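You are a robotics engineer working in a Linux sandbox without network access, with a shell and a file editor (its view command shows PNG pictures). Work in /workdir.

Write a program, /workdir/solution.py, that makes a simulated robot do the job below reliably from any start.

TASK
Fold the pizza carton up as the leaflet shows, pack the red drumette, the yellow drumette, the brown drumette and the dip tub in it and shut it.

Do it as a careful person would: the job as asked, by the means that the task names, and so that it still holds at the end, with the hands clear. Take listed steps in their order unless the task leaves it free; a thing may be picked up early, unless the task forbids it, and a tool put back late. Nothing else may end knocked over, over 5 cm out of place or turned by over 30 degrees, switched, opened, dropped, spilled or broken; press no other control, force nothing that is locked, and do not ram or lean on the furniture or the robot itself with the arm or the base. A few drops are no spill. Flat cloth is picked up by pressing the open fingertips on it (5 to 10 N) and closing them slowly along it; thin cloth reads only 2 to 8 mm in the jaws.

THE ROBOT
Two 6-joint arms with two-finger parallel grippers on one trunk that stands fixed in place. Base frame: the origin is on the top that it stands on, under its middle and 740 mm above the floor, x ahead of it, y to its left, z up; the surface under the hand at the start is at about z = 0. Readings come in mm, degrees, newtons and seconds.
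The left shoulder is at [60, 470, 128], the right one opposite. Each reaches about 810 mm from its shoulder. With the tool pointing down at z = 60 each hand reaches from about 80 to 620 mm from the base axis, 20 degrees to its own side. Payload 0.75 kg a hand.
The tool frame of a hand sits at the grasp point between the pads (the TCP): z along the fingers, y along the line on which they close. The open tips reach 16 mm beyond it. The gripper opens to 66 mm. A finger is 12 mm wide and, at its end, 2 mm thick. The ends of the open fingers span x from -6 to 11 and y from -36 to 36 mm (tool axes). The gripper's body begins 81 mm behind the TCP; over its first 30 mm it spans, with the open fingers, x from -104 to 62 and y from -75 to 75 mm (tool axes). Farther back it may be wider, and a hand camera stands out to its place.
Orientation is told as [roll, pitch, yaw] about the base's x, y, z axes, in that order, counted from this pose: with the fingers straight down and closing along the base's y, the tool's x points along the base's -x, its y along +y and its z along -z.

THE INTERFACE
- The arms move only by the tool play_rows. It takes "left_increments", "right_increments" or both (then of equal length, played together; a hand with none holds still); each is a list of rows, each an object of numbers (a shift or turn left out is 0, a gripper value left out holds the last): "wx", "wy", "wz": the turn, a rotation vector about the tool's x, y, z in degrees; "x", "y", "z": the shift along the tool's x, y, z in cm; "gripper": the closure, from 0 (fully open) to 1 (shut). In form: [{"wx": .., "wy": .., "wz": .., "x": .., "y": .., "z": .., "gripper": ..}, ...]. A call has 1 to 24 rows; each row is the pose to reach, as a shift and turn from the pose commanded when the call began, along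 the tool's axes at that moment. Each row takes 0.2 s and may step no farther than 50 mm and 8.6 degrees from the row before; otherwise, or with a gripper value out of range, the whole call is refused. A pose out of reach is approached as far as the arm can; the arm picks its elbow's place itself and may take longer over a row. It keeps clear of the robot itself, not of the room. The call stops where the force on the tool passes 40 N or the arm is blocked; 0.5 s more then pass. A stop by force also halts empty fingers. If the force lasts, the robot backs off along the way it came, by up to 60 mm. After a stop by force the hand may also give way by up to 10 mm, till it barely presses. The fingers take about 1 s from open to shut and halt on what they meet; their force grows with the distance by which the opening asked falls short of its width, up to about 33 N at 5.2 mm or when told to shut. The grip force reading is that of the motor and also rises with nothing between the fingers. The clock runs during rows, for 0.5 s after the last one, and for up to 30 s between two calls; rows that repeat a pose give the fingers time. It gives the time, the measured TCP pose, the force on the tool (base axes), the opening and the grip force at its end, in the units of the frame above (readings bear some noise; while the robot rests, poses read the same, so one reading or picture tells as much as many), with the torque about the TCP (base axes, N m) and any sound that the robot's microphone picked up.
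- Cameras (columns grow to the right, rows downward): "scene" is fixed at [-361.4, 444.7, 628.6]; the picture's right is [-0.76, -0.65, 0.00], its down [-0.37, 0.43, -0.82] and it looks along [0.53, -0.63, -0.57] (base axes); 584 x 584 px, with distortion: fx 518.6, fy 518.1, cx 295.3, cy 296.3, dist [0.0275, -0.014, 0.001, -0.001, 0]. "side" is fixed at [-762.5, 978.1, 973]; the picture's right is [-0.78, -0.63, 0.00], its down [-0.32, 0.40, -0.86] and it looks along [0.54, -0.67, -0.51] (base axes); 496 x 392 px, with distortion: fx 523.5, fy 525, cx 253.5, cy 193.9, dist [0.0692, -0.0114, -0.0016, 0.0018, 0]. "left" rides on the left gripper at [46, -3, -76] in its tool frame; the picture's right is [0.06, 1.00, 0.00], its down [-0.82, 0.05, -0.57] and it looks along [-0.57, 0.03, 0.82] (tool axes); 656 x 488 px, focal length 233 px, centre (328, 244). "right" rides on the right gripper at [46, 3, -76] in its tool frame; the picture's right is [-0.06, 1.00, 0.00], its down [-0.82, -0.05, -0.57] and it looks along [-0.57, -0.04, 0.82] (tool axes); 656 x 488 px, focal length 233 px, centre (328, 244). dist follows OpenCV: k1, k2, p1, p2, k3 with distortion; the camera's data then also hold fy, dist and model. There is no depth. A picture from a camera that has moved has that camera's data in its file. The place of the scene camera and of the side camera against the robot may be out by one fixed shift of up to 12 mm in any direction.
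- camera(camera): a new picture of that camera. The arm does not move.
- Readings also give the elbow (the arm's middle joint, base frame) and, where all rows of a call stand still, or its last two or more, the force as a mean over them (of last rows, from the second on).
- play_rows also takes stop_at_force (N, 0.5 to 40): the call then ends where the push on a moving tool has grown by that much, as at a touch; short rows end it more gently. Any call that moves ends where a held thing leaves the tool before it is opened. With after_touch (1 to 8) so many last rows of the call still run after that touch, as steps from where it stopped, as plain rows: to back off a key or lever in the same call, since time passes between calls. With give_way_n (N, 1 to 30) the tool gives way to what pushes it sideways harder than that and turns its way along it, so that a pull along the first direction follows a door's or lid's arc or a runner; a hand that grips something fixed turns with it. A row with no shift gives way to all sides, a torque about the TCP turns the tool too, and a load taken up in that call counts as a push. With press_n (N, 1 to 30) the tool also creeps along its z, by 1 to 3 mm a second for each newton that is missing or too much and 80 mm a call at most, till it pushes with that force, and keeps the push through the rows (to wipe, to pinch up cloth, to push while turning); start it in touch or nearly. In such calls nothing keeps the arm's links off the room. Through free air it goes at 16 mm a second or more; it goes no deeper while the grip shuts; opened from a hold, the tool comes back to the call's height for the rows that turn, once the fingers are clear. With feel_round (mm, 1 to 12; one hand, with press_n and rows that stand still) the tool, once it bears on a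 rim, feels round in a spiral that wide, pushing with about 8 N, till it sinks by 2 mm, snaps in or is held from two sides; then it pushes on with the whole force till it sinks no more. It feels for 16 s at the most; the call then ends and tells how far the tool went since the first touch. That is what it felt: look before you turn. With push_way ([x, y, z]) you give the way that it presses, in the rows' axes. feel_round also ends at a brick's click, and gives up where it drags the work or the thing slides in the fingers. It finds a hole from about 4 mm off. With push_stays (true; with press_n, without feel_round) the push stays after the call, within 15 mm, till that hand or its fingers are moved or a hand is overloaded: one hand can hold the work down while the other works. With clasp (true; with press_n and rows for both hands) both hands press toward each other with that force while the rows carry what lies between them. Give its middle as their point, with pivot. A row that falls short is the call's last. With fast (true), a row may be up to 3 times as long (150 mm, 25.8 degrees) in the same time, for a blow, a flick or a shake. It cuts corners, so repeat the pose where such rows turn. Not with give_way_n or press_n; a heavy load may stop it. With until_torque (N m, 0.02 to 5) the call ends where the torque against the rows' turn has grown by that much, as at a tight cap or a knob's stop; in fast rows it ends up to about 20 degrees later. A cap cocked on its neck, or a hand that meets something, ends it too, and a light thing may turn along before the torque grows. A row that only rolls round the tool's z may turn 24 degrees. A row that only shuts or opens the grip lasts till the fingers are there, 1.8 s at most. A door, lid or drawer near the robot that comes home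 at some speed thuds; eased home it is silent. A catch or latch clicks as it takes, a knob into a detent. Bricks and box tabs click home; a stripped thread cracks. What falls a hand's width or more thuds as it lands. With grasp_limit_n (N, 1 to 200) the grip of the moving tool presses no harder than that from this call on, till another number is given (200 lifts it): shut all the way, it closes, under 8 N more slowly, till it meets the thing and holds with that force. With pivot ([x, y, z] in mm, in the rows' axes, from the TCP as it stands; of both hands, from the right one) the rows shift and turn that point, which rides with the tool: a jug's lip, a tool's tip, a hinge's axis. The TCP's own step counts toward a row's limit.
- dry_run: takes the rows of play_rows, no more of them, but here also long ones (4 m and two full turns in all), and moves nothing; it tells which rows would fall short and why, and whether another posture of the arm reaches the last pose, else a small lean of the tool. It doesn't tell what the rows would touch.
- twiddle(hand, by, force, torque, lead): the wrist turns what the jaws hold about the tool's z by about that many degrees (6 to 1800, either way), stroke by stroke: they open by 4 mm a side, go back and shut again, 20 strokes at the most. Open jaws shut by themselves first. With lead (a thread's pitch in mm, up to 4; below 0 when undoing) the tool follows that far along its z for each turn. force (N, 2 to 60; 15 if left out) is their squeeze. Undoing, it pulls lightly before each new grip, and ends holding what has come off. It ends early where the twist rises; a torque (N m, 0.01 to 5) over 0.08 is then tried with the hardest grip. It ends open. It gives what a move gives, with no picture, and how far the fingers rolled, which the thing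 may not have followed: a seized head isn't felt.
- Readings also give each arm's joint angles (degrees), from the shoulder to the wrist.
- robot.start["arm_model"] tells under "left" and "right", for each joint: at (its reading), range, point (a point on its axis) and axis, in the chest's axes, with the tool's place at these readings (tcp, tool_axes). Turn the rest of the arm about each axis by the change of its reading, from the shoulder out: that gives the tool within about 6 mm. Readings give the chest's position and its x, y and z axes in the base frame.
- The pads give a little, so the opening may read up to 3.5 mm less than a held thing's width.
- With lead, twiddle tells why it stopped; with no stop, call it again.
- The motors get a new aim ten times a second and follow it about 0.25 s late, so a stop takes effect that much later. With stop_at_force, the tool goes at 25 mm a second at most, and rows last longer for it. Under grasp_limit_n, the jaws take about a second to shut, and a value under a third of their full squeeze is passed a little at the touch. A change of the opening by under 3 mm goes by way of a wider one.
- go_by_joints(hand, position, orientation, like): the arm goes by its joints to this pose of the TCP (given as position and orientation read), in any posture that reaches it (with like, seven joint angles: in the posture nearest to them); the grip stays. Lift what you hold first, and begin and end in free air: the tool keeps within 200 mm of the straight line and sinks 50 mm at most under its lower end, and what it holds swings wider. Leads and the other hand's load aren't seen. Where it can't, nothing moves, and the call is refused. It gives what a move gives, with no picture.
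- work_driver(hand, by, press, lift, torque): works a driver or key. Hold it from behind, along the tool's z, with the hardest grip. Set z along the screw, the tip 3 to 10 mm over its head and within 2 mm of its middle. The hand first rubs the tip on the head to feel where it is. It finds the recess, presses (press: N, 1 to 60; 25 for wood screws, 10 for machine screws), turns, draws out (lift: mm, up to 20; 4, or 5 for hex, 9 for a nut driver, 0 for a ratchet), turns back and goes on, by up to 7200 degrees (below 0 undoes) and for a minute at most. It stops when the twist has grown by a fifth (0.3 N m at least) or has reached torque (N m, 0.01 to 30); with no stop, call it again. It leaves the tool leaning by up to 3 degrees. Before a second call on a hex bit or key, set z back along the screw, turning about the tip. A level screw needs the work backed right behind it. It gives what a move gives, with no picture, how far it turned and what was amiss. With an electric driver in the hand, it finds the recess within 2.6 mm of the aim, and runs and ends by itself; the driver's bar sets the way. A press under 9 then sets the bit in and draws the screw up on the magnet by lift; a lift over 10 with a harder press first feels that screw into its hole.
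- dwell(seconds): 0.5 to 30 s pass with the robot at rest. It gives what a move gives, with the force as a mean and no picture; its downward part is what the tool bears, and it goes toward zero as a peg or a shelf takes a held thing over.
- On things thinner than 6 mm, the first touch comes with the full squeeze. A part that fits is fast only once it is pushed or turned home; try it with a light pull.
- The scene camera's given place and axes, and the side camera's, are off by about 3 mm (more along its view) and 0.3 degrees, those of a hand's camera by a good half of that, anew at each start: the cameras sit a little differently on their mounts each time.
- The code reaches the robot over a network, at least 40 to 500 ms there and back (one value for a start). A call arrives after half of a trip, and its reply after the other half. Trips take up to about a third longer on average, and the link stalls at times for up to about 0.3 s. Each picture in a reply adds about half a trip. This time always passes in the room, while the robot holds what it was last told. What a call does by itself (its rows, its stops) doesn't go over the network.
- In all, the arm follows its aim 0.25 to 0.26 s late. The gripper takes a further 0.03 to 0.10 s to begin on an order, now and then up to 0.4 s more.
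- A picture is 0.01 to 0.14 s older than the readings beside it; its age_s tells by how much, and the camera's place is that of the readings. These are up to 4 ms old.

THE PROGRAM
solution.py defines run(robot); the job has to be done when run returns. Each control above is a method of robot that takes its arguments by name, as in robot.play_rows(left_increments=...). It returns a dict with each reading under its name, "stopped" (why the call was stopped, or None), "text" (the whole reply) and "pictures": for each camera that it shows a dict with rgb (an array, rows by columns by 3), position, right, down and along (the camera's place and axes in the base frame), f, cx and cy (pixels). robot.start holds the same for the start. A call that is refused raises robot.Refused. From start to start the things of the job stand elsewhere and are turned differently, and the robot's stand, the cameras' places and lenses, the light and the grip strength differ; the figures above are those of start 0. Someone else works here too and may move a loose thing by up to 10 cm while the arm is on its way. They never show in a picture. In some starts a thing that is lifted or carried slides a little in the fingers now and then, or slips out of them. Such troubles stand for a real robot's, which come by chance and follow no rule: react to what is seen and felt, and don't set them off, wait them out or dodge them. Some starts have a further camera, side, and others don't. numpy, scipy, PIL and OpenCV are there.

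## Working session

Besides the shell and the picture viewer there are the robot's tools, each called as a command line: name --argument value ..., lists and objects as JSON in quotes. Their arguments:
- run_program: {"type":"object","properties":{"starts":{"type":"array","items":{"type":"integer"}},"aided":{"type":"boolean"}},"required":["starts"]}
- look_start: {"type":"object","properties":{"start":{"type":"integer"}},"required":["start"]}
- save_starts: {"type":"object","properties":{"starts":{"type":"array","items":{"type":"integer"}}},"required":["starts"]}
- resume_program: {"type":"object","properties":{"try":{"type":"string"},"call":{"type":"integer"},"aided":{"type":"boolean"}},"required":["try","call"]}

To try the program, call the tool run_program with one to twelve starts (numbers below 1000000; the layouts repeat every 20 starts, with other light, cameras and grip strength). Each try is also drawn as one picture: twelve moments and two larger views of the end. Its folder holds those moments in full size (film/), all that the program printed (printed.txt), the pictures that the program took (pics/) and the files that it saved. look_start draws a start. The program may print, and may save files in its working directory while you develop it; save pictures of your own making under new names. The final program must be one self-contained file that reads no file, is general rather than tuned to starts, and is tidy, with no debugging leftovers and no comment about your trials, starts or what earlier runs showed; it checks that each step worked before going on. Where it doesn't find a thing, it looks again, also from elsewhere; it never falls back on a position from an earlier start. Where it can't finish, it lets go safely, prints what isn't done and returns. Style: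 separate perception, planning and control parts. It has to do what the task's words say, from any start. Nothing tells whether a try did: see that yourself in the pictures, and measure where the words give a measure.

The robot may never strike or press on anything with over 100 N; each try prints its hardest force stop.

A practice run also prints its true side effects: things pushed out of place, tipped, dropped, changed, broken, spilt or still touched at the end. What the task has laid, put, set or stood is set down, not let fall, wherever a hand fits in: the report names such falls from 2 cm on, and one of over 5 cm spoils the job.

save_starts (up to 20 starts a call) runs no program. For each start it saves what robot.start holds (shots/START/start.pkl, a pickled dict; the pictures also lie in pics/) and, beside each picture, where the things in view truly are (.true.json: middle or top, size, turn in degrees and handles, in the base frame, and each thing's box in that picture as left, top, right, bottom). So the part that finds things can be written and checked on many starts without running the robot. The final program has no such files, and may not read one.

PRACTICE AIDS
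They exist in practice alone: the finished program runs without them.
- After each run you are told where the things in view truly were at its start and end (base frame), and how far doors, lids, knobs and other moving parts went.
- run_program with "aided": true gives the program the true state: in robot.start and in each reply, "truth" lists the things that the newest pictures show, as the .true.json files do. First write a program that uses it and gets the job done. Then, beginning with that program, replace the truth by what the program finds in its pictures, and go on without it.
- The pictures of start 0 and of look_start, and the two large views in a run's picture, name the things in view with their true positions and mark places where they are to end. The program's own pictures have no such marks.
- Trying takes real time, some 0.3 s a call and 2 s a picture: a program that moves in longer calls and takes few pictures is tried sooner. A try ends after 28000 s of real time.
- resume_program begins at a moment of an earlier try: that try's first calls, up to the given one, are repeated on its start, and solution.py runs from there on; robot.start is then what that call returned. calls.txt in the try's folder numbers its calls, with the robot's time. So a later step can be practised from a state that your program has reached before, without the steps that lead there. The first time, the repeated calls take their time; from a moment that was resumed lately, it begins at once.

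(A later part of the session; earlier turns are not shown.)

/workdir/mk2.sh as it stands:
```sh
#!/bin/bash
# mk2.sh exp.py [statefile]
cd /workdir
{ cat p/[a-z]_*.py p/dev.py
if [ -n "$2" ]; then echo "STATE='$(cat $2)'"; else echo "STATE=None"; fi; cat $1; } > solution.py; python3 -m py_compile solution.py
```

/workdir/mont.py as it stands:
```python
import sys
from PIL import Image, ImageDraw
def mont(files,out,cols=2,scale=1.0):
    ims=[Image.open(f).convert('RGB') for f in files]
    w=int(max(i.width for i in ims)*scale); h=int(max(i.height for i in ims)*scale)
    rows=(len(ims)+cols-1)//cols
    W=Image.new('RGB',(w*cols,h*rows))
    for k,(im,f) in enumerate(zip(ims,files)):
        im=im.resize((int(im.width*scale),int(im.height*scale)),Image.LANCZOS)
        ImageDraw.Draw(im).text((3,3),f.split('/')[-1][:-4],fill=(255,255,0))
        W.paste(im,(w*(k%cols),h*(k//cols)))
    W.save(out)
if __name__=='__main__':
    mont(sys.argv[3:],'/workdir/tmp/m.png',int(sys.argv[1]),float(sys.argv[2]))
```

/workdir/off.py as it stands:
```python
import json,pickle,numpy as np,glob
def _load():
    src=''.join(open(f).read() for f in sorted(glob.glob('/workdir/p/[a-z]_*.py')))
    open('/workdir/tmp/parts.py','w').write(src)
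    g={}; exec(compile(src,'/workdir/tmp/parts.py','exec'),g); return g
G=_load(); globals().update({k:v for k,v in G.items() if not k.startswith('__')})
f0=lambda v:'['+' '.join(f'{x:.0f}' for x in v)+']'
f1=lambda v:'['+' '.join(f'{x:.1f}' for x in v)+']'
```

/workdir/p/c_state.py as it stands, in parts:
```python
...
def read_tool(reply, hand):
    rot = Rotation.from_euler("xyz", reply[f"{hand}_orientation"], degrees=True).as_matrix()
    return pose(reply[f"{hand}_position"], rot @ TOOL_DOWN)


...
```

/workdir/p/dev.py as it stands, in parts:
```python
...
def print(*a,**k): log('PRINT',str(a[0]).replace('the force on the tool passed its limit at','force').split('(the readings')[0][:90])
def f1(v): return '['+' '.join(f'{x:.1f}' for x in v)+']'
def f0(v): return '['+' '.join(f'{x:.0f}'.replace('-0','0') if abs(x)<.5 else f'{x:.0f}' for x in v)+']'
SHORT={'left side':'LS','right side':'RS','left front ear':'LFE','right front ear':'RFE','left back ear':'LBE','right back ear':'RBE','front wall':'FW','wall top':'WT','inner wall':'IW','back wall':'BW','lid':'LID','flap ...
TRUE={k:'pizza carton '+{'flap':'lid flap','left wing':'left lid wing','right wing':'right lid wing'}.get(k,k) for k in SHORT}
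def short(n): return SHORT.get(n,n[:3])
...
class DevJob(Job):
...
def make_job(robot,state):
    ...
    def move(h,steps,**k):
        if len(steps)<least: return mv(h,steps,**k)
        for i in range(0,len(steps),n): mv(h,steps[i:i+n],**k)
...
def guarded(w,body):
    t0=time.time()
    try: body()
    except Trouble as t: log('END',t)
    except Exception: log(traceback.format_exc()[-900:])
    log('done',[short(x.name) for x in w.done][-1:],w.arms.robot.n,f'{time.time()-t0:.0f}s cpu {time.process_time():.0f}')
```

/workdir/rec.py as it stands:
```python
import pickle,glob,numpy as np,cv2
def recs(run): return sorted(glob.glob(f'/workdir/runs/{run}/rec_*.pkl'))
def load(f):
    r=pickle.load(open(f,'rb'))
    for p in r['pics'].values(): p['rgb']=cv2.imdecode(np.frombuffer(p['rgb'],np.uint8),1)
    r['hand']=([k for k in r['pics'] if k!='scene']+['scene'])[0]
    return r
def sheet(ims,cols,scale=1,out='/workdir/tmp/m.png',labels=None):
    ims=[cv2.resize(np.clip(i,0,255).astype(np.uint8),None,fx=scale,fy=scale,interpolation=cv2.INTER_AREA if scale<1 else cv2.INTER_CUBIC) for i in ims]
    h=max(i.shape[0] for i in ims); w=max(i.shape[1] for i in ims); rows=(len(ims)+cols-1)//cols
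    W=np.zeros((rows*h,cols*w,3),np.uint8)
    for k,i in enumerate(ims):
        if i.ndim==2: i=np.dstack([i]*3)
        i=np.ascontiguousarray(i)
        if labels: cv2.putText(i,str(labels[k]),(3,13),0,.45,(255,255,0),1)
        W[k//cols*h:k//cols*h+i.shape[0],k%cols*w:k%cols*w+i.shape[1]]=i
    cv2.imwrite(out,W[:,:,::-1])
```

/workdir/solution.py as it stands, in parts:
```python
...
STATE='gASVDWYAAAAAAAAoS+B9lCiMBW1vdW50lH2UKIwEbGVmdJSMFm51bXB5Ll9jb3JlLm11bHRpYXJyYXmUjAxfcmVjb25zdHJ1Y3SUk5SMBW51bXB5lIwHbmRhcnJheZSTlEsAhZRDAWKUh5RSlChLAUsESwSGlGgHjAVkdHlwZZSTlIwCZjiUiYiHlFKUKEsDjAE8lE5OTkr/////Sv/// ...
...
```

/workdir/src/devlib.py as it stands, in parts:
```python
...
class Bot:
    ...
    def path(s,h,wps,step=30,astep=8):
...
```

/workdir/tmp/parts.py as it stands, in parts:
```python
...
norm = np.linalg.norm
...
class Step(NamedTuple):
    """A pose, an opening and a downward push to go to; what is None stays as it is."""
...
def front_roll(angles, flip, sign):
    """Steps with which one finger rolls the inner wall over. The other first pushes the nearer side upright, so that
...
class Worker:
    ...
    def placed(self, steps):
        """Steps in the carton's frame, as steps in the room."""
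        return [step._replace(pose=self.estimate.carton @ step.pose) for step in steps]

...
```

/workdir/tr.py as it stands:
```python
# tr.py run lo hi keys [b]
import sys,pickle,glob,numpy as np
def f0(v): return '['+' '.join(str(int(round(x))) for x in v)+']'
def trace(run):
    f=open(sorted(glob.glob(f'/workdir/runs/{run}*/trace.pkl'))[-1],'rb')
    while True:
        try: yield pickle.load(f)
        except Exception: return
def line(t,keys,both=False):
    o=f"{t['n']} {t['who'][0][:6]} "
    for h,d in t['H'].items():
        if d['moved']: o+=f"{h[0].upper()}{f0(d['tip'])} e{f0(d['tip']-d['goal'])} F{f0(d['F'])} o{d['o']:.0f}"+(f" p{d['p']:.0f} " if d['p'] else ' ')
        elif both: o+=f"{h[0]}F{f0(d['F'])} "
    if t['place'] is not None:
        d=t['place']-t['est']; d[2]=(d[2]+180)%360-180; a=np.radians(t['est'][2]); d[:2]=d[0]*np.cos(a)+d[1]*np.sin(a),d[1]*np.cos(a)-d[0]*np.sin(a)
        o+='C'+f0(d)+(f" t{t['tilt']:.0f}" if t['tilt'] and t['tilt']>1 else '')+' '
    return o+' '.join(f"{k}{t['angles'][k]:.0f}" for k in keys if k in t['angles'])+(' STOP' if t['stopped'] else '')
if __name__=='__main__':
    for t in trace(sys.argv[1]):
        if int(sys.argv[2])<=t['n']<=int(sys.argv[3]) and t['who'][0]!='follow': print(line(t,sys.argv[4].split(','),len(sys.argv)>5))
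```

resume_program --try "093_start75" --call 224 --aided true

```text
start 75: the program ran to its end; ended at 454 s after 35 calls; force stops 0; side effects: wing box left side is still touched; picture: runs/095_start75/film.png
truly, at the start (base frame, mm): pizza carton middle [120.0, -146.0, 2.0], turned 179.0 degrees; red drumette middle [356.0, 182.0, 18.0], turned -121.0 degrees; pizza carton inside top [120.0, -148.0, 3.0], turned 179.0 degrees; yellow drumette middle [301.0, 210.0, 19.0], turned 61.0 degrees; brown drumette middle [246.0, 237.0, 18.0], turned -113.0 degrees; dip tub middle [334.0, -21.0, 17.0], turned 69.0 degrees; oblong dish middle [301.0, 210.0, 6.0], turned -117.0 degrees; pizza carton left front ear middle [237.0, -35.0, 2.0], turned to -0.0 degrees (shut 90.0, open 0.0); pizza carton left side middle [235.0, -148.0, 2.0], turned to 0.0 degrees (shut 90.0, open 0.0); leaflet middle [372.0, -322.0, 133.0], turned -90.0 degrees; pizza carton left back ear middle [233.0, -258.0, 2.0], turned to 0.0 degrees (shut 90.0, open 0.0); pizza carton front wall middle [122.0, -35.0, 2.0], turned to -0.0 degrees (shut 90.0, open 0.0); pizza carton wall top middle [122.0, -8.0, 2.0], turned to -0.0 degrees (shut 90.0, open 0.0); pizza carton inner wall middle [122.0, 19.0, 2.0], turned to 0.0 degrees (shut 90.0, open 0.0); pizza carton back wall middle [118.0, -257.0, 2.0], turned to -0.0 degrees (shut 90.0, open 0.0); pizza carton left lid wing middle [221.0, -367.0, 2.0], turned to 0.0 degrees (shut 90.0, open 0.0)
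truly, at the end (base frame, mm): pizza carton middle [119.0, -8.0, 2.0], turned 85.0 degrees; red drumette middle [356.0, 182.0, 18.0], turned -121.0 degrees; pizza carton inside top [118.0, -8.0, 3.0], turned 85.0 degrees; yellow drumette middle [301.0, 210.0, 19.0], turned 61.0 degrees; brown drumette middle [246.0, 237.0, 18.0], turned -113.0 degrees; dip tub middle [505.0, 48.0, 17.0], turned 130.0 degrees; pizza carton right front ear middle [208.0, 47.0, 26.0], turned to 89.6 degrees (shut 90.0, open 0.0); pizza carton left side middle [111.0, -99.0, 26.0], turned to 90.6 degrees (shut 90.0, open 0.0); pizza carton inner wall middle [199.0, -15.0, 27.0], turned to 100.8 degrees (shut 90.0, open 0.0); pizza carton front wall middle [206.0, -16.0, 26.0], turned to 89.5 degrees (shut 90.0, open 0.0); pizza carton wall top middle [202.0, -16.0, 50.0], turned to 78.2 degrees (shut 90.0, open 0.0); pizza carton left back ear middle [1.0, -88.0, 25.0], turned to -0.3 degrees (shut 90.0, open 0.0); pizza carton right side middle [128.0, 84.0, 26.0], turned to 88.6 degrees (shut 90.0, open 0.0); pizza carton back wall middle [9.0, 3.0, 2.0], turned to 0.3 degrees (shut 90.0, open 0.0); pizza carton left front ear middle [196.0, -78.0, 25.0], turned to 89.6 degrees (shut 90.0, open 0.0); pizza carton left lid wing middle [-109.0, -92.0, 2.0], turned to 0.2 degrees (shut 90.0, open 0.0)
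truly, parts that move: pizza carton left front ear turns from 90 (shut) to 0 (open) degrees: -0 at the start, -0 to 90.8 on the way, 89.6 at the end; pizza carton left side turns from 90 (shut) to 0 (open) degrees: 0 at the start, 0 to 90.6 on the way, 90.6 at the end; pizza carton left back ear turns from 90 (shut) to 0 (open) degrees: 0 at the start, -0.4 to 0 on the way, -0.3 at the end; pizza carton front wall turns from 90 (shut) to 0 (open) degrees: -0 at the start, -0 to 90.7 on the way, 89.5 at the end; pizza carton wall top turns from 90 (shut) to 0 (open) degrees: -0 at the start, -0 to 97.4 on the way, 78.2 at the end; pizza carton inner wall turns from 90 (shut) to 0 (open) degrees: 0 at the start, 0 to 108.9 on the way, 100.8 at the end; pizza carton back wall turns from 90 (shut) to 0 (open) degrees: -0 at the start, -0 to 0.3 on the way, 0.3 at the end; pizza carton left lid wing turns from 90 (shut) to 0 (open) degrees: 0 at the start, 0 to 0.2 on the way, 0.2 at the end
```

```bash
cd /workdir; python3 tr.py 095 0 999 FW,WT,IW,RS,RFE,LS,LFE b
```

```text
225 _roll_ L[92 -173 101] e[1 0 0] F[4 5 0] o63 rF[-1 0 14] C[0 -4 0] FW47 WT16 IW1 RFE77 LS90 LFE87
226 _roll_ L[91 -167 52] e[0 0 1] F[0 -2 2] o63 rF[-1 -1 14] C[0 -4 0] FW47 WT16 IW1 RFE77 LS90 LFE87
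227 _roll_ L[91 -143 49] e[0 0 -2] F[-4 -5 -1] o63 rF[0 0 13] C[0 -4 0] FW47 WT16 IW1 RS68 RFE77 LS90 LFE87
228 _roll_ L[91 -112 67] e[0 -2 -1] F[-4 -5 -1] o63 rF[-1 -1 14] C[0 -4 0] FW68 WT16 IW1 RS67 RFE80 LS90 LFE88
229 _roll_ L[90 -75 67] e[-1 -3 1] F[-3 -5 0] o63 rF[-1 0 14] C[0 -4 0] FW90 WT23 IW4 RS66 RFE97 LS90 LFE90
230 _roll_ L[90 -57 57] e[-1 -7 5] F[-3 -6 2] o63 rF[0 1 12] C[0 -3 0] FW91 WT47 IW12 RS67 RFE110 LS90 LFE90
231 _roll_ L[77 -55 55] e[0 -2 3] F[5 1 7] o41 rF[-1 1 14] C[0 -3 0] FW90 WT55 IW11 RS92 RFE90 LS90 LFE90
232 _roll_ L[77 -56 54] e[0 -2 3] F[5 0 6] o41 rF[-2 1 16] C[0 -3 0] FW90 WT55 IW11 RS92 RFE90 LS90 LFE90
233 _roll_ L[78 -53 46] e[1 -2 1] F[3 -1 4] o36 p5 rF[0 -1 13] C[0 -3 0] FW90 WT69 IW17 RS92 RFE90 LS90 LFE90
234 _roll_ L[78 -52 40] e[1 -1 2] F[4 1 7] o34 p5 rF[0 0 15] C[0 -3 0] FW90 WT71 IW36 RS92 RFE90 LS90 LFE90
235 _roll_ L[79 -51 31] e[1 3 -1] F[4 3 3] o35 p5 rF[-1 1 16] C[0 -3 0] FW89 WT91 IW31 RS89 RFE90 LS90 LFE90
236 _roll_ L[82 -61 30] e[0 4 -2] F[3 4 3] o54 p5 rF[0 0 15] C[0 -3 0] FW89 WT92 IW30 RS89 RFE90 LS90 LFE90
237 _roll_ L[80 -72 29] e[1 3 -2] F[4 4 2] o61 p5 rF[-1 1 15] C[0 -3 0] FW88 WT95 IW30 RS90 RFE90 LS90 LFE90
238 _roll_ L[72 -73 29] e[3 1 -2] F[4 4 3] o52 p5 rF[0 0 15] C[0 -3 0] FW88 WT96 IW31 RS90 RFE90 LS90 LFE90
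239 _roll_ L[63 -70 25] e[1 3 -1] F[5 3 5] o41 p5 rF[-1 0 16] C[0 -3 0] FW88 WT97 IW36 RS90 RFE90 LS90 LFE90
240 _roll_ L[60 -69 19] e[-2 4 -1] F[0 2 5] o37 p5 rF[0 -1 15] C[-1 -3 0] FW88 WT97 IW43 RS90 RFE90 LS90 LFE90
241 _roll_ L[62 -71 13] e[0 4 -2] F[1 2 4] o35 p5 rF[-1 0 15] C[-1 -3 0] FW88 WT97 IW51 RS90 RFE90 LS90 LFE90
242 _roll_ L[63 -74 9] e[1 4 -4] F[-6 -1 1] o28 p5 rF[0 0 15] C[-1 -3 0] FW89 WT97 IW61 RS90 RFE90 LS90 LFE90
243 _roll_ L[63 -81 11] e[1 2 -1] F[-5 -1 4] o12 p5 rF[0 0 16] C[0 -3 0] FW91 WT69 IW109 RS89 RFE91 LS90 LFE91
244 _roll_ L[63 -81 11] e[1 2 -1] F[-7 -3 3] o10 p5 rF[1 0 15] C[0 -3 0] FW90 WT71 IW109 RS88 RFE90 LS90 LFE90
245 _roll_ L[63 -81 11] e[1 2 -1] F[-6 -4 2] o10 p5 rF[0 0 15] C[0 -3 0] FW90 WT72 IW109 RS88 RFE90 LS90 LFE90
246 _roll_ L[64 -81 11] e[2 2 -1] F[-8 -4 2] o10 p5 rF[0 -1 15] C[0 -3 0] FW90 WT72 IW109 RS88 RFE90 LS90 LFE90
247 _roll_ L[64 -81 11] e[2 2 -2] F[-8 -3 11] o11 p16 rF[1 0 16] C[0 -3 0] FW90 WT72 IW108 RS88 RFE90 LS90 LFE90
248 _roll_ L[64 -81 11] e[2 2 -2] F[-8 -3 9] o11 p16 rF[0 -1 15] C[0 -3 0] FW90 WT73 IW107 RS88 RFE90 LS91 LFE90
249 _roll_ L[64 -81 11] e[2 2 -2] F[-9 -3 9] o11 p16 rF[0 0 16] C[0 -3 0] FW90 WT73 IW107 RS88 RFE90 LS91 LFE90
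250 _roll_ L[64 -81 11] e[2 2 -2] F[-3 -3 4] o11 p16 rF[0 0 16] C[0 -3 0] FW90 WT74 IW106 RS88 RFE90 LS91 LFE90
251 _roll_ L[64 -81 11] e[2 2 -1] F[-3 -3 3] o11 p16 rF[0 1 16] C[0 -3 0] FW90 WT74 IW106 RS88 RFE90 LS91 LFE90
252 _roll_ L[64 -81 11] e[2 2 -2] F[-5 -2 5] o11 p16 rF[1 0 14] C[0 -2 0] FW90 WT74 IW106 RS88 RFE90 LS91 LFE90
253 _roll_ L[64 -81 11] e[2 2 -2] F[-6 -1 5] o12 p16 rF[1 -1 15] C[0 -2 0] FW90 WT75 IW105 RS89 RFE90 LS91 LFE90
254 _roll_ L[64 -81 11] e[2 3 -2] F[-5 -2 4] o12 p16 rF[1 1 15] C[0 -2 0] FW90 WT75 IW105 RS89 RFE90 LS91 LFE90
255 _roll_ L[64 -81 11] e[2 3 -2] F[-6 -3 4] o12 p16 rF[1 0 15] C[0 -2 0] FW90 WT76 IW105 RS89 RFE90 LS91 LFE90
256 _roll_ L[64 -80 10] e[2 3 -2] F[-5 -2 4] o12 p16 rF[1 0 15] C[0 -2 0] FW90 WT77 IW104 RS89 RFE90 LS91 LFE90
257 _roll_ L[65 -80 10] e[3 3 -2] F[-5 -3 3] o12 p16 rF[1 0 15] C[0 -2 1] FW90 WT78 IW103 RS89 RFE90 LS91 LFE90
258 _roll_ L[65 -80 10] e[3 3 -2] F[-5 -3 3] o12 p16 rF[1 0 16] C[0 -2 1] FW90 WT78 IW102 RS89 RFE90 LS91 LFE90
259 _roll_ L[65 -81 12] e[3 2 0] F[0 0 -1] o20 rF[1 -1 16] C[0 -2 1] FW90 WT78 IW101 RS89 RFE90 LS91 LFE90
```

```bash
cd /workdir; cat > exp/r1.py <<'E'
def run(robot):
    w=make_job(robot,STATE)
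    def body():
        hand,how='left',(-1,1)
        steps=w.placed(front_roll(w.angles,*how)); w.arms.arm[hand].bearing=how[0]
        w.move(hand,steps[:7]+[Step()])
        for s in steps[7:13]: w.move(hand,[s._replace(push=5)])
    guarded(w,body)
E
./mk2.sh exp/r1.py runs/093_start75/state_224.txt; python3 mont.py 3 0.8 $(ls runs/094_start75/film/* | tail -6) ; ls runs/094_start75/film
```

```text
00_0s.png
01_24s.png
02_55s.png
03_80s.png
04_102s.png
05_131s.png
06_161s.png
07_201s.png
08_252s.png
09_317s.png
10_376s.png
11_436s.png
```

resume_program --try "093_start75" --call 224 --aided true

```text
start 75: the program ran to its end; ended at 430 s after 8 calls; force stops 0; side effects: wing box right side is still touched; wing box left side is still touched; picture: runs/096_start75/film.png
truly, at the start (base frame, mm): pizza carton middle [120.0, -146.0, 2.0], turned 179.0 degrees; red drumette middle [356.0, 182.0, 18.0], turned -121.0 degrees; pizza carton inside top [120.0, -148.0, 3.0], turned 179.0 degrees; yellow drumette middle [301.0, 210.0, 19.0], turned 61.0 degrees; brown drumette middle [246.0, 237.0, 18.0], turned -113.0 degrees; dip tub middle [334.0, -21.0, 17.0], turned 69.0 degrees; oblong dish middle [301.0, 210.0, 6.0], turned -117.0 degrees; pizza carton left front ear middle [237.0, -35.0, 2.0], turned to -0.0 degrees (shut 90.0, open 0.0); pizza carton left side middle [235.0, -148.0, 2.0], turned to 0.0 degrees (shut 90.0, open 0.0); leaflet middle [372.0, -322.0, 133.0], turned -90.0 degrees; pizza carton left back ear middle [233.0, -258.0, 2.0], turned to 0.0 degrees (shut 90.0, open 0.0); pizza carton front wall middle [122.0, -35.0, 2.0], turned to -0.0 degrees (shut 90.0, open 0.0); pizza carton wall top middle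 [122.0, -8.0, 2.0], turned to -0.0 degrees (shut 90.0, open 0.0); pizza carton inner wall middle [122.0, 19.0, 2.0], turned to 0.0 degrees (shut 90.0, open 0.0); pizza carton back wall middle [118.0, -257.0, 2.0], turned to -0.0 degrees (shut 90.0, open 0.0); pizza carton left lid wing middle [221.0, -367.0, 2.0], turned to 0.0 degrees (shut 90.0, open 0.0)
truly, at the end (base frame, mm): pizza carton middle [136.0, -22.0, 1.0], turned 74.0 degrees; red drumette middle [356.0, 182.0, 18.0], turned -121.0 degrees; pizza carton inside top [135.0, -21.0, 3.0], turned 74.0 degrees; yellow drumette middle [301.0, 210.0, 19.0], turned 61.0 degrees; brown drumette middle [246.0, 237.0, 18.0], turned -113.0 degrees; dip tub middle [505.0, 48.0, 17.0], turned 130.0 degrees; pizza carton left side middle [111.0, -109.0, 26.0], turned to 91.5 degrees (shut 90.0, open 0.0); pizza carton right side middle [163.0, 68.0, 26.0], turned to 86.1 degrees (shut 90.0, open 0.0); pizza carton right front ear middle [237.0, 16.0, 27.0], turned to 83.6 degrees (shut 90.0, open 0.0); pizza carton left back ear middle [5.0, -78.0, 25.0], turned to -0.4 degrees (shut 90.0, open 0.0); pizza carton front wall middle [235.0, -51.0, 20.0], turned to 48.2 degrees (shut 90.0, open 0.0); pizza carton wall top middle [250.0, -55.0, 41.0], turned to 38.5 degrees (shut 90.0, open 0.0); pizza carton inner wall middle [251.0, -55.0, 68.0], turned to 1.6 degrees (shut 90.0, open 0.0); pizza carton back wall middle [30.0, 10.0, 2.0], turned to 0.3 degrees (shut 90.0, open 0.0); pizza carton left front ear middle [200.0, -104.0, 25.0], turned to 88.4 degrees (shut 90.0, open 0.0); pizza carton right back ear middle [57.0, 99.0, 25.0], turned to -0.9 degrees (shut 90.0, open 0.0)
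truly, parts that move: pizza carton left front ear turns from 90 (shut) to 0 (open) degrees: -0 at the start, -0 to 90.1 on the way, 88.4 at the end; pizza carton left side turns from 90 (shut) to 0 (open) degrees: 0 at the start, 0 to 91.5 on the way, 91.5 at the end; pizza carton left back ear turns from 90 (shut) to 0 (open) degrees: 0 at the start, -0.4 to 0 on the way, -0.4 at the end; pizza carton front wall turns from 90 (shut) to 0 (open) degrees: -0 at the start, -0 to 90.6 on the way, 48.2 at the end; pizza carton wall top turns from 90 (shut) to 0 (open) degrees: -0 at the start, -0 to 75.2 on the way, 38.5 at the end; pizza carton inner wall turns from 90 (shut) to 0 (open) degrees: 0 at the start, 0 to 15.8 on the way, 1.6 at the end; pizza carton back wall turns from 90 (shut) to 0 (open) degrees: -0 at the start, -0 to 0.3 on the way, 0.3 at the end; pizza carton left lid wing turns from 90 (shut) to 0 (open) degrees: 0 at the start, 0 to 0.2 on the way, 0.2 at the end
```

```bash
cd /workdir; python3 tr.py 096 0 999 FW,WT,IW,RS,RFE,LS,LFE b
```

```text
225 body L[89 -61 62] e[12 -7 10] F[-4 -6 3] o63 rF[-1 0 14] C[0 -4 0] FW91 WT39 IW11 RS66 RFE106 LS90 LFE90
226 body L[75 -55 62] e[-2 -1 11] F[9 2 16] o40 rF[-2 0 16] C[-1 -4 0] FW90 WT48 IW10 RS92 RFE90 LS90 LFE90
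227 body L[74 -53 58] e[-3 -2 13] F[11 1 19] o37 p5 rF[-2 0 16] C[-2 -4 -1] FW90 WT60 IW10 RS92 RFE90 LS91 LFE90
228 body L[74 -52 54] e[-3 -2 15] F[9 4 20] o33 p5 rF[-2 1 15] C[-2 -4 -1] FW90 WT68 IW14 RS92 RFE90 LS91 LFE90
229 body L[72 -51 52] e[-6 2 19] F[11 8 24] o36 p5 rF[-3 0 16] C[-2 -4 -1] FW90 WT71 IW16 RS92 RFE90 LS91 LFE90
230 body L[72 -50 51] e[-11 15 19] F[4 15 24] o52 p5 rF[2 -1 13] C[-1 -7 -2] FW90 WT75 IW11 RS89 RFE90 LS90 LFE90
231 body L[85 -76 29] e[6 -1 -3] F[9 5 4] o61 p5 rF[-4 -2 18] C[-12 -20 -10] FW50 WT38 IW2 RS51 RFE77 LS92 LFE88
232 body L[69 -75 39] e[0 0 8] F[8 4 13] o52 p5 rF[-2 -1 18] C[-12 -20 -10] FW48 WT38 IW2 RS86 RFE83 LS92 LFE88
```

```bash
cd /workdir; cat p/c_v_things.py; cat > tmp/a6.py <<'E'
import sys; sys.path.insert(0,'/workdir')
from rp import *
import pickle,glob,cv2
ims=[];labs=[];last=None
for f in sorted(glob.glob('/workdir/runs/093_start72/rec_*.pkl')):
    r=load(f); t=r['things']['dip tub']
    if (t['centre'],t['tilt'])!=last and (last is None or norm(np.subtract(t['centre'],last[0]))>3): print(r['n'],{k:v for k,v in t.items() if k in('centre','size','yaw','tilt')}); last=(t['centre'],t['tilt'])
    for k,p in r['pics'].items():
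        d=np.array(t['centre'])-p['position']; z=d@p['along']; u=p['cx']+p['f']*(d@p['right'])/z; v=p['cy']+p['f']*(d@p['down'])/z
        if z>0 and 50<u<p['rgb'].shape[1]-50 and 50<v<(260 if k!='scene' else 530): ims.append(cv2.resize(p['rgb'][int(v)-50:int(v)+50,int(u)-50:int(u)+50],(240,240),interpolation=cv2.INTER_CUBIC)); labs.append(f"{r['n']}{k[0]}")
print(labs); k=[i for i,l in enumerate(labs) if l[-1]!='s'][-7:]+[i for i,l in enumerate(labs) if l[-1]=='s'][::12][:3]
sheet([ims[i] for i in k],5,1,labels=[labs[i] for i in k])
E
python3 tmp/a6.py | cut -c1-400
```

```text
# ======================================================================================
# Perception: the loose things, from their outlines and colours
# ======================================================================================

TUB = "dip tub"
DRUMETTES = ("red drumette", "yellow drumette", "brown drumette")
DISH_FLOOR = 4.0
LEAFLET_SIZE, LEAFLET_RIDGE = (420, 193, 265), 55.0
AROUND = np.arange(0, 360, 22.5)


def _club(*sections):
    return np.vstack([np.c_[np.full(len(AROUND), x), radius * cos(AROUND), 14 + 0.77 * radius * sin(AROUND)] for x, radius in sections])


def _disc(radius, *heights):
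    return np.vstack([np.c_[radius * cos(AROUND), radius * sin(AROUND), np.full(len(AROUND), z)] for z in heights])


def _corners(xs, ys, z):
    return np.array(list(itertools.product(xs, ys, [z])), float)


# Each thing as convex parts in its own frame, with their colours; a later part covers an earlier one.
SHAPES = {name: [(_club((-41, 3), (-38, 10), (-32, 15.5), (-22, 18), (-10, 16.5), (19, 7.5)), name),
                 (_club((15, 7), (34, 8.2), (40.5, 5.5)), name)] for name in DRUMETTES}
SHAPES[TUB] = [(_disc(26, 28, 33), "blue"), (_disc(20.5, 33), "white")]
SHAPES["dish"] = [(np.vstack([_disc(14, 11) + corner for corner in _corners((-48.5, 48.5), (-86, 86), 0)]), "dish")]
SHAPES["leaflet"] = [(_corners((-210, 210), (-96, 96), 5), "leaflet"),
                     (np.vstack([_corners((-210, 210), [-96], 0), _corners((-210, 210), [LEAFLET_RIDGE], 265)]), "leaflet")]
FACE_AREA = {**dict.fromkeys(DRUMETTES, 2000), TUB: 2100, "dish": 25000}


def colour_map(view, colour):
    """1 where a pixel has a colour, -1 where it hasn't, 0 where that can't be told."""
    def above(layer, level, width):
        return np.clip((layer - level) / width, -1, 1)

    light, red, yellow = view.light, view.redness, view.warmth - view.redness
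    if colour in ("dish", "leaflet"):
        pale = ndimage.binary_fill_holes(~view.brown & ~view.robot)
        for name in DRUMETTES if colour == "dish" else ():
            pale |= view.colours(name) > 0
        return np.where(pale, view.on_table, -1.0 * view.brown)
    match = np.min({
        "red drumette": lambda: [above(red, 0.62, 0.12)],
        "yellow drumette": lambda: [above(yellow, 0.45, 0.1), above(light, -1.3, 0.2)],
        "brown drumette": lambda: [above(red - np.maximum(yellow, 0), 0.13, 0.08), above(-red, -0.72, 0.1), above(-light, 0.45, 0.15),
                                   above(light, -2.2, 0.2)],
        "blue": lambda: [above(-red, 0.28, 0.06), above(light, -1.4, 0.2)],
        "white": lambda: [above(-view.warmth, 0.25, 0.08), above(light, -0.3, 0.15)],
    }[colour](), 0)
    return np.where(view.robot & (match < 0), 0, match) * (1.5 if colour == "blue" else 1)


def thing_scores(views, name, poses):
    """For each pose of a thing: the sum of the right colours within its outlines, and the most that it could be."""
    sums = np.zeros((2, len(poses)))
    for view in views:
        frames, shrink = inv(view.camera()) @ poses, 3 if name == "leaflet" else 1
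        points = [apply(frames, part) for part, _ in SHAPES[name]]
        maps = [view.colours(colour)[shrink // 2::shrink, shrink // 2::shrink] for _, colour in SHAPES[name]]
        outlines = [(view.pixels(np.maximum(part, [-np.inf, -np.inf, 16])) + 0.5) / shrink - 0.5 for part in points]
        every = np.concatenate(outlines, 1)
        lows, highs = (np.clip(corner, 0, maps[0].shape[::-1]).astype(int) for corner in (every.min(1), every.max(1) + 2))
        for i in np.nonzero((highs > lows).all(1) & (points[0][..., 2].max(1) > 40))[0]:
            window = np.s_[lows[i, 1]:highs[i, 1], lows[i, 0]:highs[i, 0]]
            labels = np.zeros(maps[0][window].shape, np.uint8)
            for label, outline in enumerate(outlines, 1):
                cv2.fillConvexPoly(labels, cv2.convexHull((8 * (outline[i] - lows[i])).astype(np.int32)), label, shift=3)
            for label, colours in enumerate(maps, 1):
                values = colours[window][labels == label]
                sums[:, i] += values.sum(), np.abs(values).sum()
    return sums


def fit_thing(views, name, guesses):
    """Improves the best of the guessed places: (pose, share of its outlines that has the right colour, their area)."""
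    def poses(places):
        return shifted(flat_pose(places), DISH_FLOOR * (name in DRUMETTES) * Z)

    def scores(places):
        return thing_scores(views, name, poses(places))

    ways = np.vstack([np.zeros(3), np.eye(3), -np.eye(3)]) * [1, 1, {TUB: 0, "leaflet": 0.4, "dish": 0.7}.get(name, 2)]
    fits = []
    for place in guesses[np.argsort(-scores(guesses)[0])[:4]] * [1, 1, name != TUB]:
        step = 16.0 if name in ("leaflet", "dish") else 6.0
        while step > 0.5:
            best = scores(place + step * ways)[0].argmax()
            place, step = place + step * ways[best], step if best else step / 2
        fits.append(place)
    sums = scores(np.array(fits))
    best = sums[0].argmax()
    return poses(fits[best]), 0.5 + 0.5 * sums[0, best] / max(sums[1, best], 1), sums[1, best]


def colour_spots(view, colour, height):
    """Where the strongest patches of a colour lie over the table."""
    patches = cv2.GaussianBlur(np.maximum(view.colours(colour), 0) * view.on_table, (0, 0), 8)
    rows, columns = np.nonzero((patches == ndimage.maximum_filter(patches, 15)) & (patches > 0.02))
    return view.on_plane(np.c_[columns, rows][np.argsort(-patches[rows, columns])[:6]], height)


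def places_around(spots, radius):
    """Places in a ring round each spot, turned in all ways."""
    return (spots[:, None] * [1, 1, 0] + np.c_[_disc(radius, 0)[:, :2], AROUND]).reshape(-1, 3)


def sight_thing(views, name, spots):
    """The best sighting of a small thing or of the dish, near these spots or wherever its colour shows; or None."""
    sightings = []
    for view in views:
        guesses = [*spots] if name == "dish" else [*spots, *colour_spots(view, SHAPES[name][0][1], 33 if name == TUB else 18)]
        if guesses:
            found, share, area = fit_thing([view], name, places_around(np.array(guesses), 14))
            full = FACE_AREA[name] * (view.picture["f"] / norm(view.camera()[:3, 3] - found[:3, 3])) ** 2
            if share > {"dish": 0.8, TUB: 0.7}.get(name, 0.6) and area > max(0.25 * full, 60):
                sightings.append(((share - 0.5) * area, found))
    return max(sightings, key=lambda sighting: sighting[0])[1] if sightings else None


def leaflet_places():
    """Places all over the table at which the leaflet shows its face to the robot."""
    places = np.array(list(itertools.product(range(100, 700, 50), range(-500, 501, 50), range(0, 360, 15))), float)
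    return places[cos(places[:, 2] + 90 - atan2(places[:, 1], places[:, 0])) > 0.2]


def blank_places(view, count):
    """The places at which the flat blank's outline best parts card from wood, which is redder."""
    cell, pad = 8.0, 46
    x, y = (np.arange(low - pad * cell, high + pad * cell, cell) for low, high in TABLE.T)
    points = np.stack(np.meshgrid(x, y, [CARD], indexing="ij"), -1).reshape(-1, 3)
    brown = view.brown.astype(np.float32)
    smooth = cv2.GaussianBlur(np.dstack([view.layers[..., 1] * brown, brown]), (0, 0), 2.0)
    tint, cover = sample(smooth, view.pixels(apply(inv(view.camera()), points))).reshape(len(x), len(y), 2).transpose(2, 0, 1)
    tint = sliding_window_view(np.where(cover > 0.8, tint, np.nan), (len(x) - 2 * pad, len(y) - 2 * pad))
    outer = panel_at(MARK_MIDDLE[:, :2] - 11 * MARK_INWARD[:, :2]) < 0
    yaws, scores = np.arange(0, 360, 3), []
    for yaw in yaws:
        inside, outside = (np.rint(apply(flat_pose([0, 0, yaw]), (MARK_MIDDLE + far * MARK_INWARD)[outer]) / cell).astype(int).T + pad for far in (10, -10))
        scores.append(np.nansum(np.tanh((tint[outside[0], outside[1]] - tint[inside[0], inside[1]]) / 0.025), 0))
    scores = np.array(scores)
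    peaks = np.argwhere(scores == ndimage.maximum_filter(scores, 7, mode="wrap"))
    turns, rows, columns = peaks[np.argsort(-scores[tuple(peaks.T)])[:count]].T
    return np.c_[x[rows + pad], y[columns + pad], yaws[turns]]
7 {'centre': [339.0, -183.0, 17.0], 'size': [52.0, 52.0, 33.0], 'yaw': 67.0, 'tilt': 0}
39 {'centre': [425.0, -37.0, 23.0], 'size': [52.0, 52.0, 33.0], 'yaw': 123.0, 'tilt': 77}
['7r', '7s', '11s', '15s', '18l', '26r', '28r', '30r', '39s', '52s', '63s', '66s', '79s', '93s', '105s', '118s', '130s', '139s', '155s', '169s', '181s', '189s', '199s', '207s', '216s', '221s', '229s', '234s', '243s', '252s', '260s', '268s', '278s', '293l', '293s', '307s', '311r', '311s', '314l', '322s', '330s', '335s', '338l', '346l', '346s', '354s', '359s', '362l']
```

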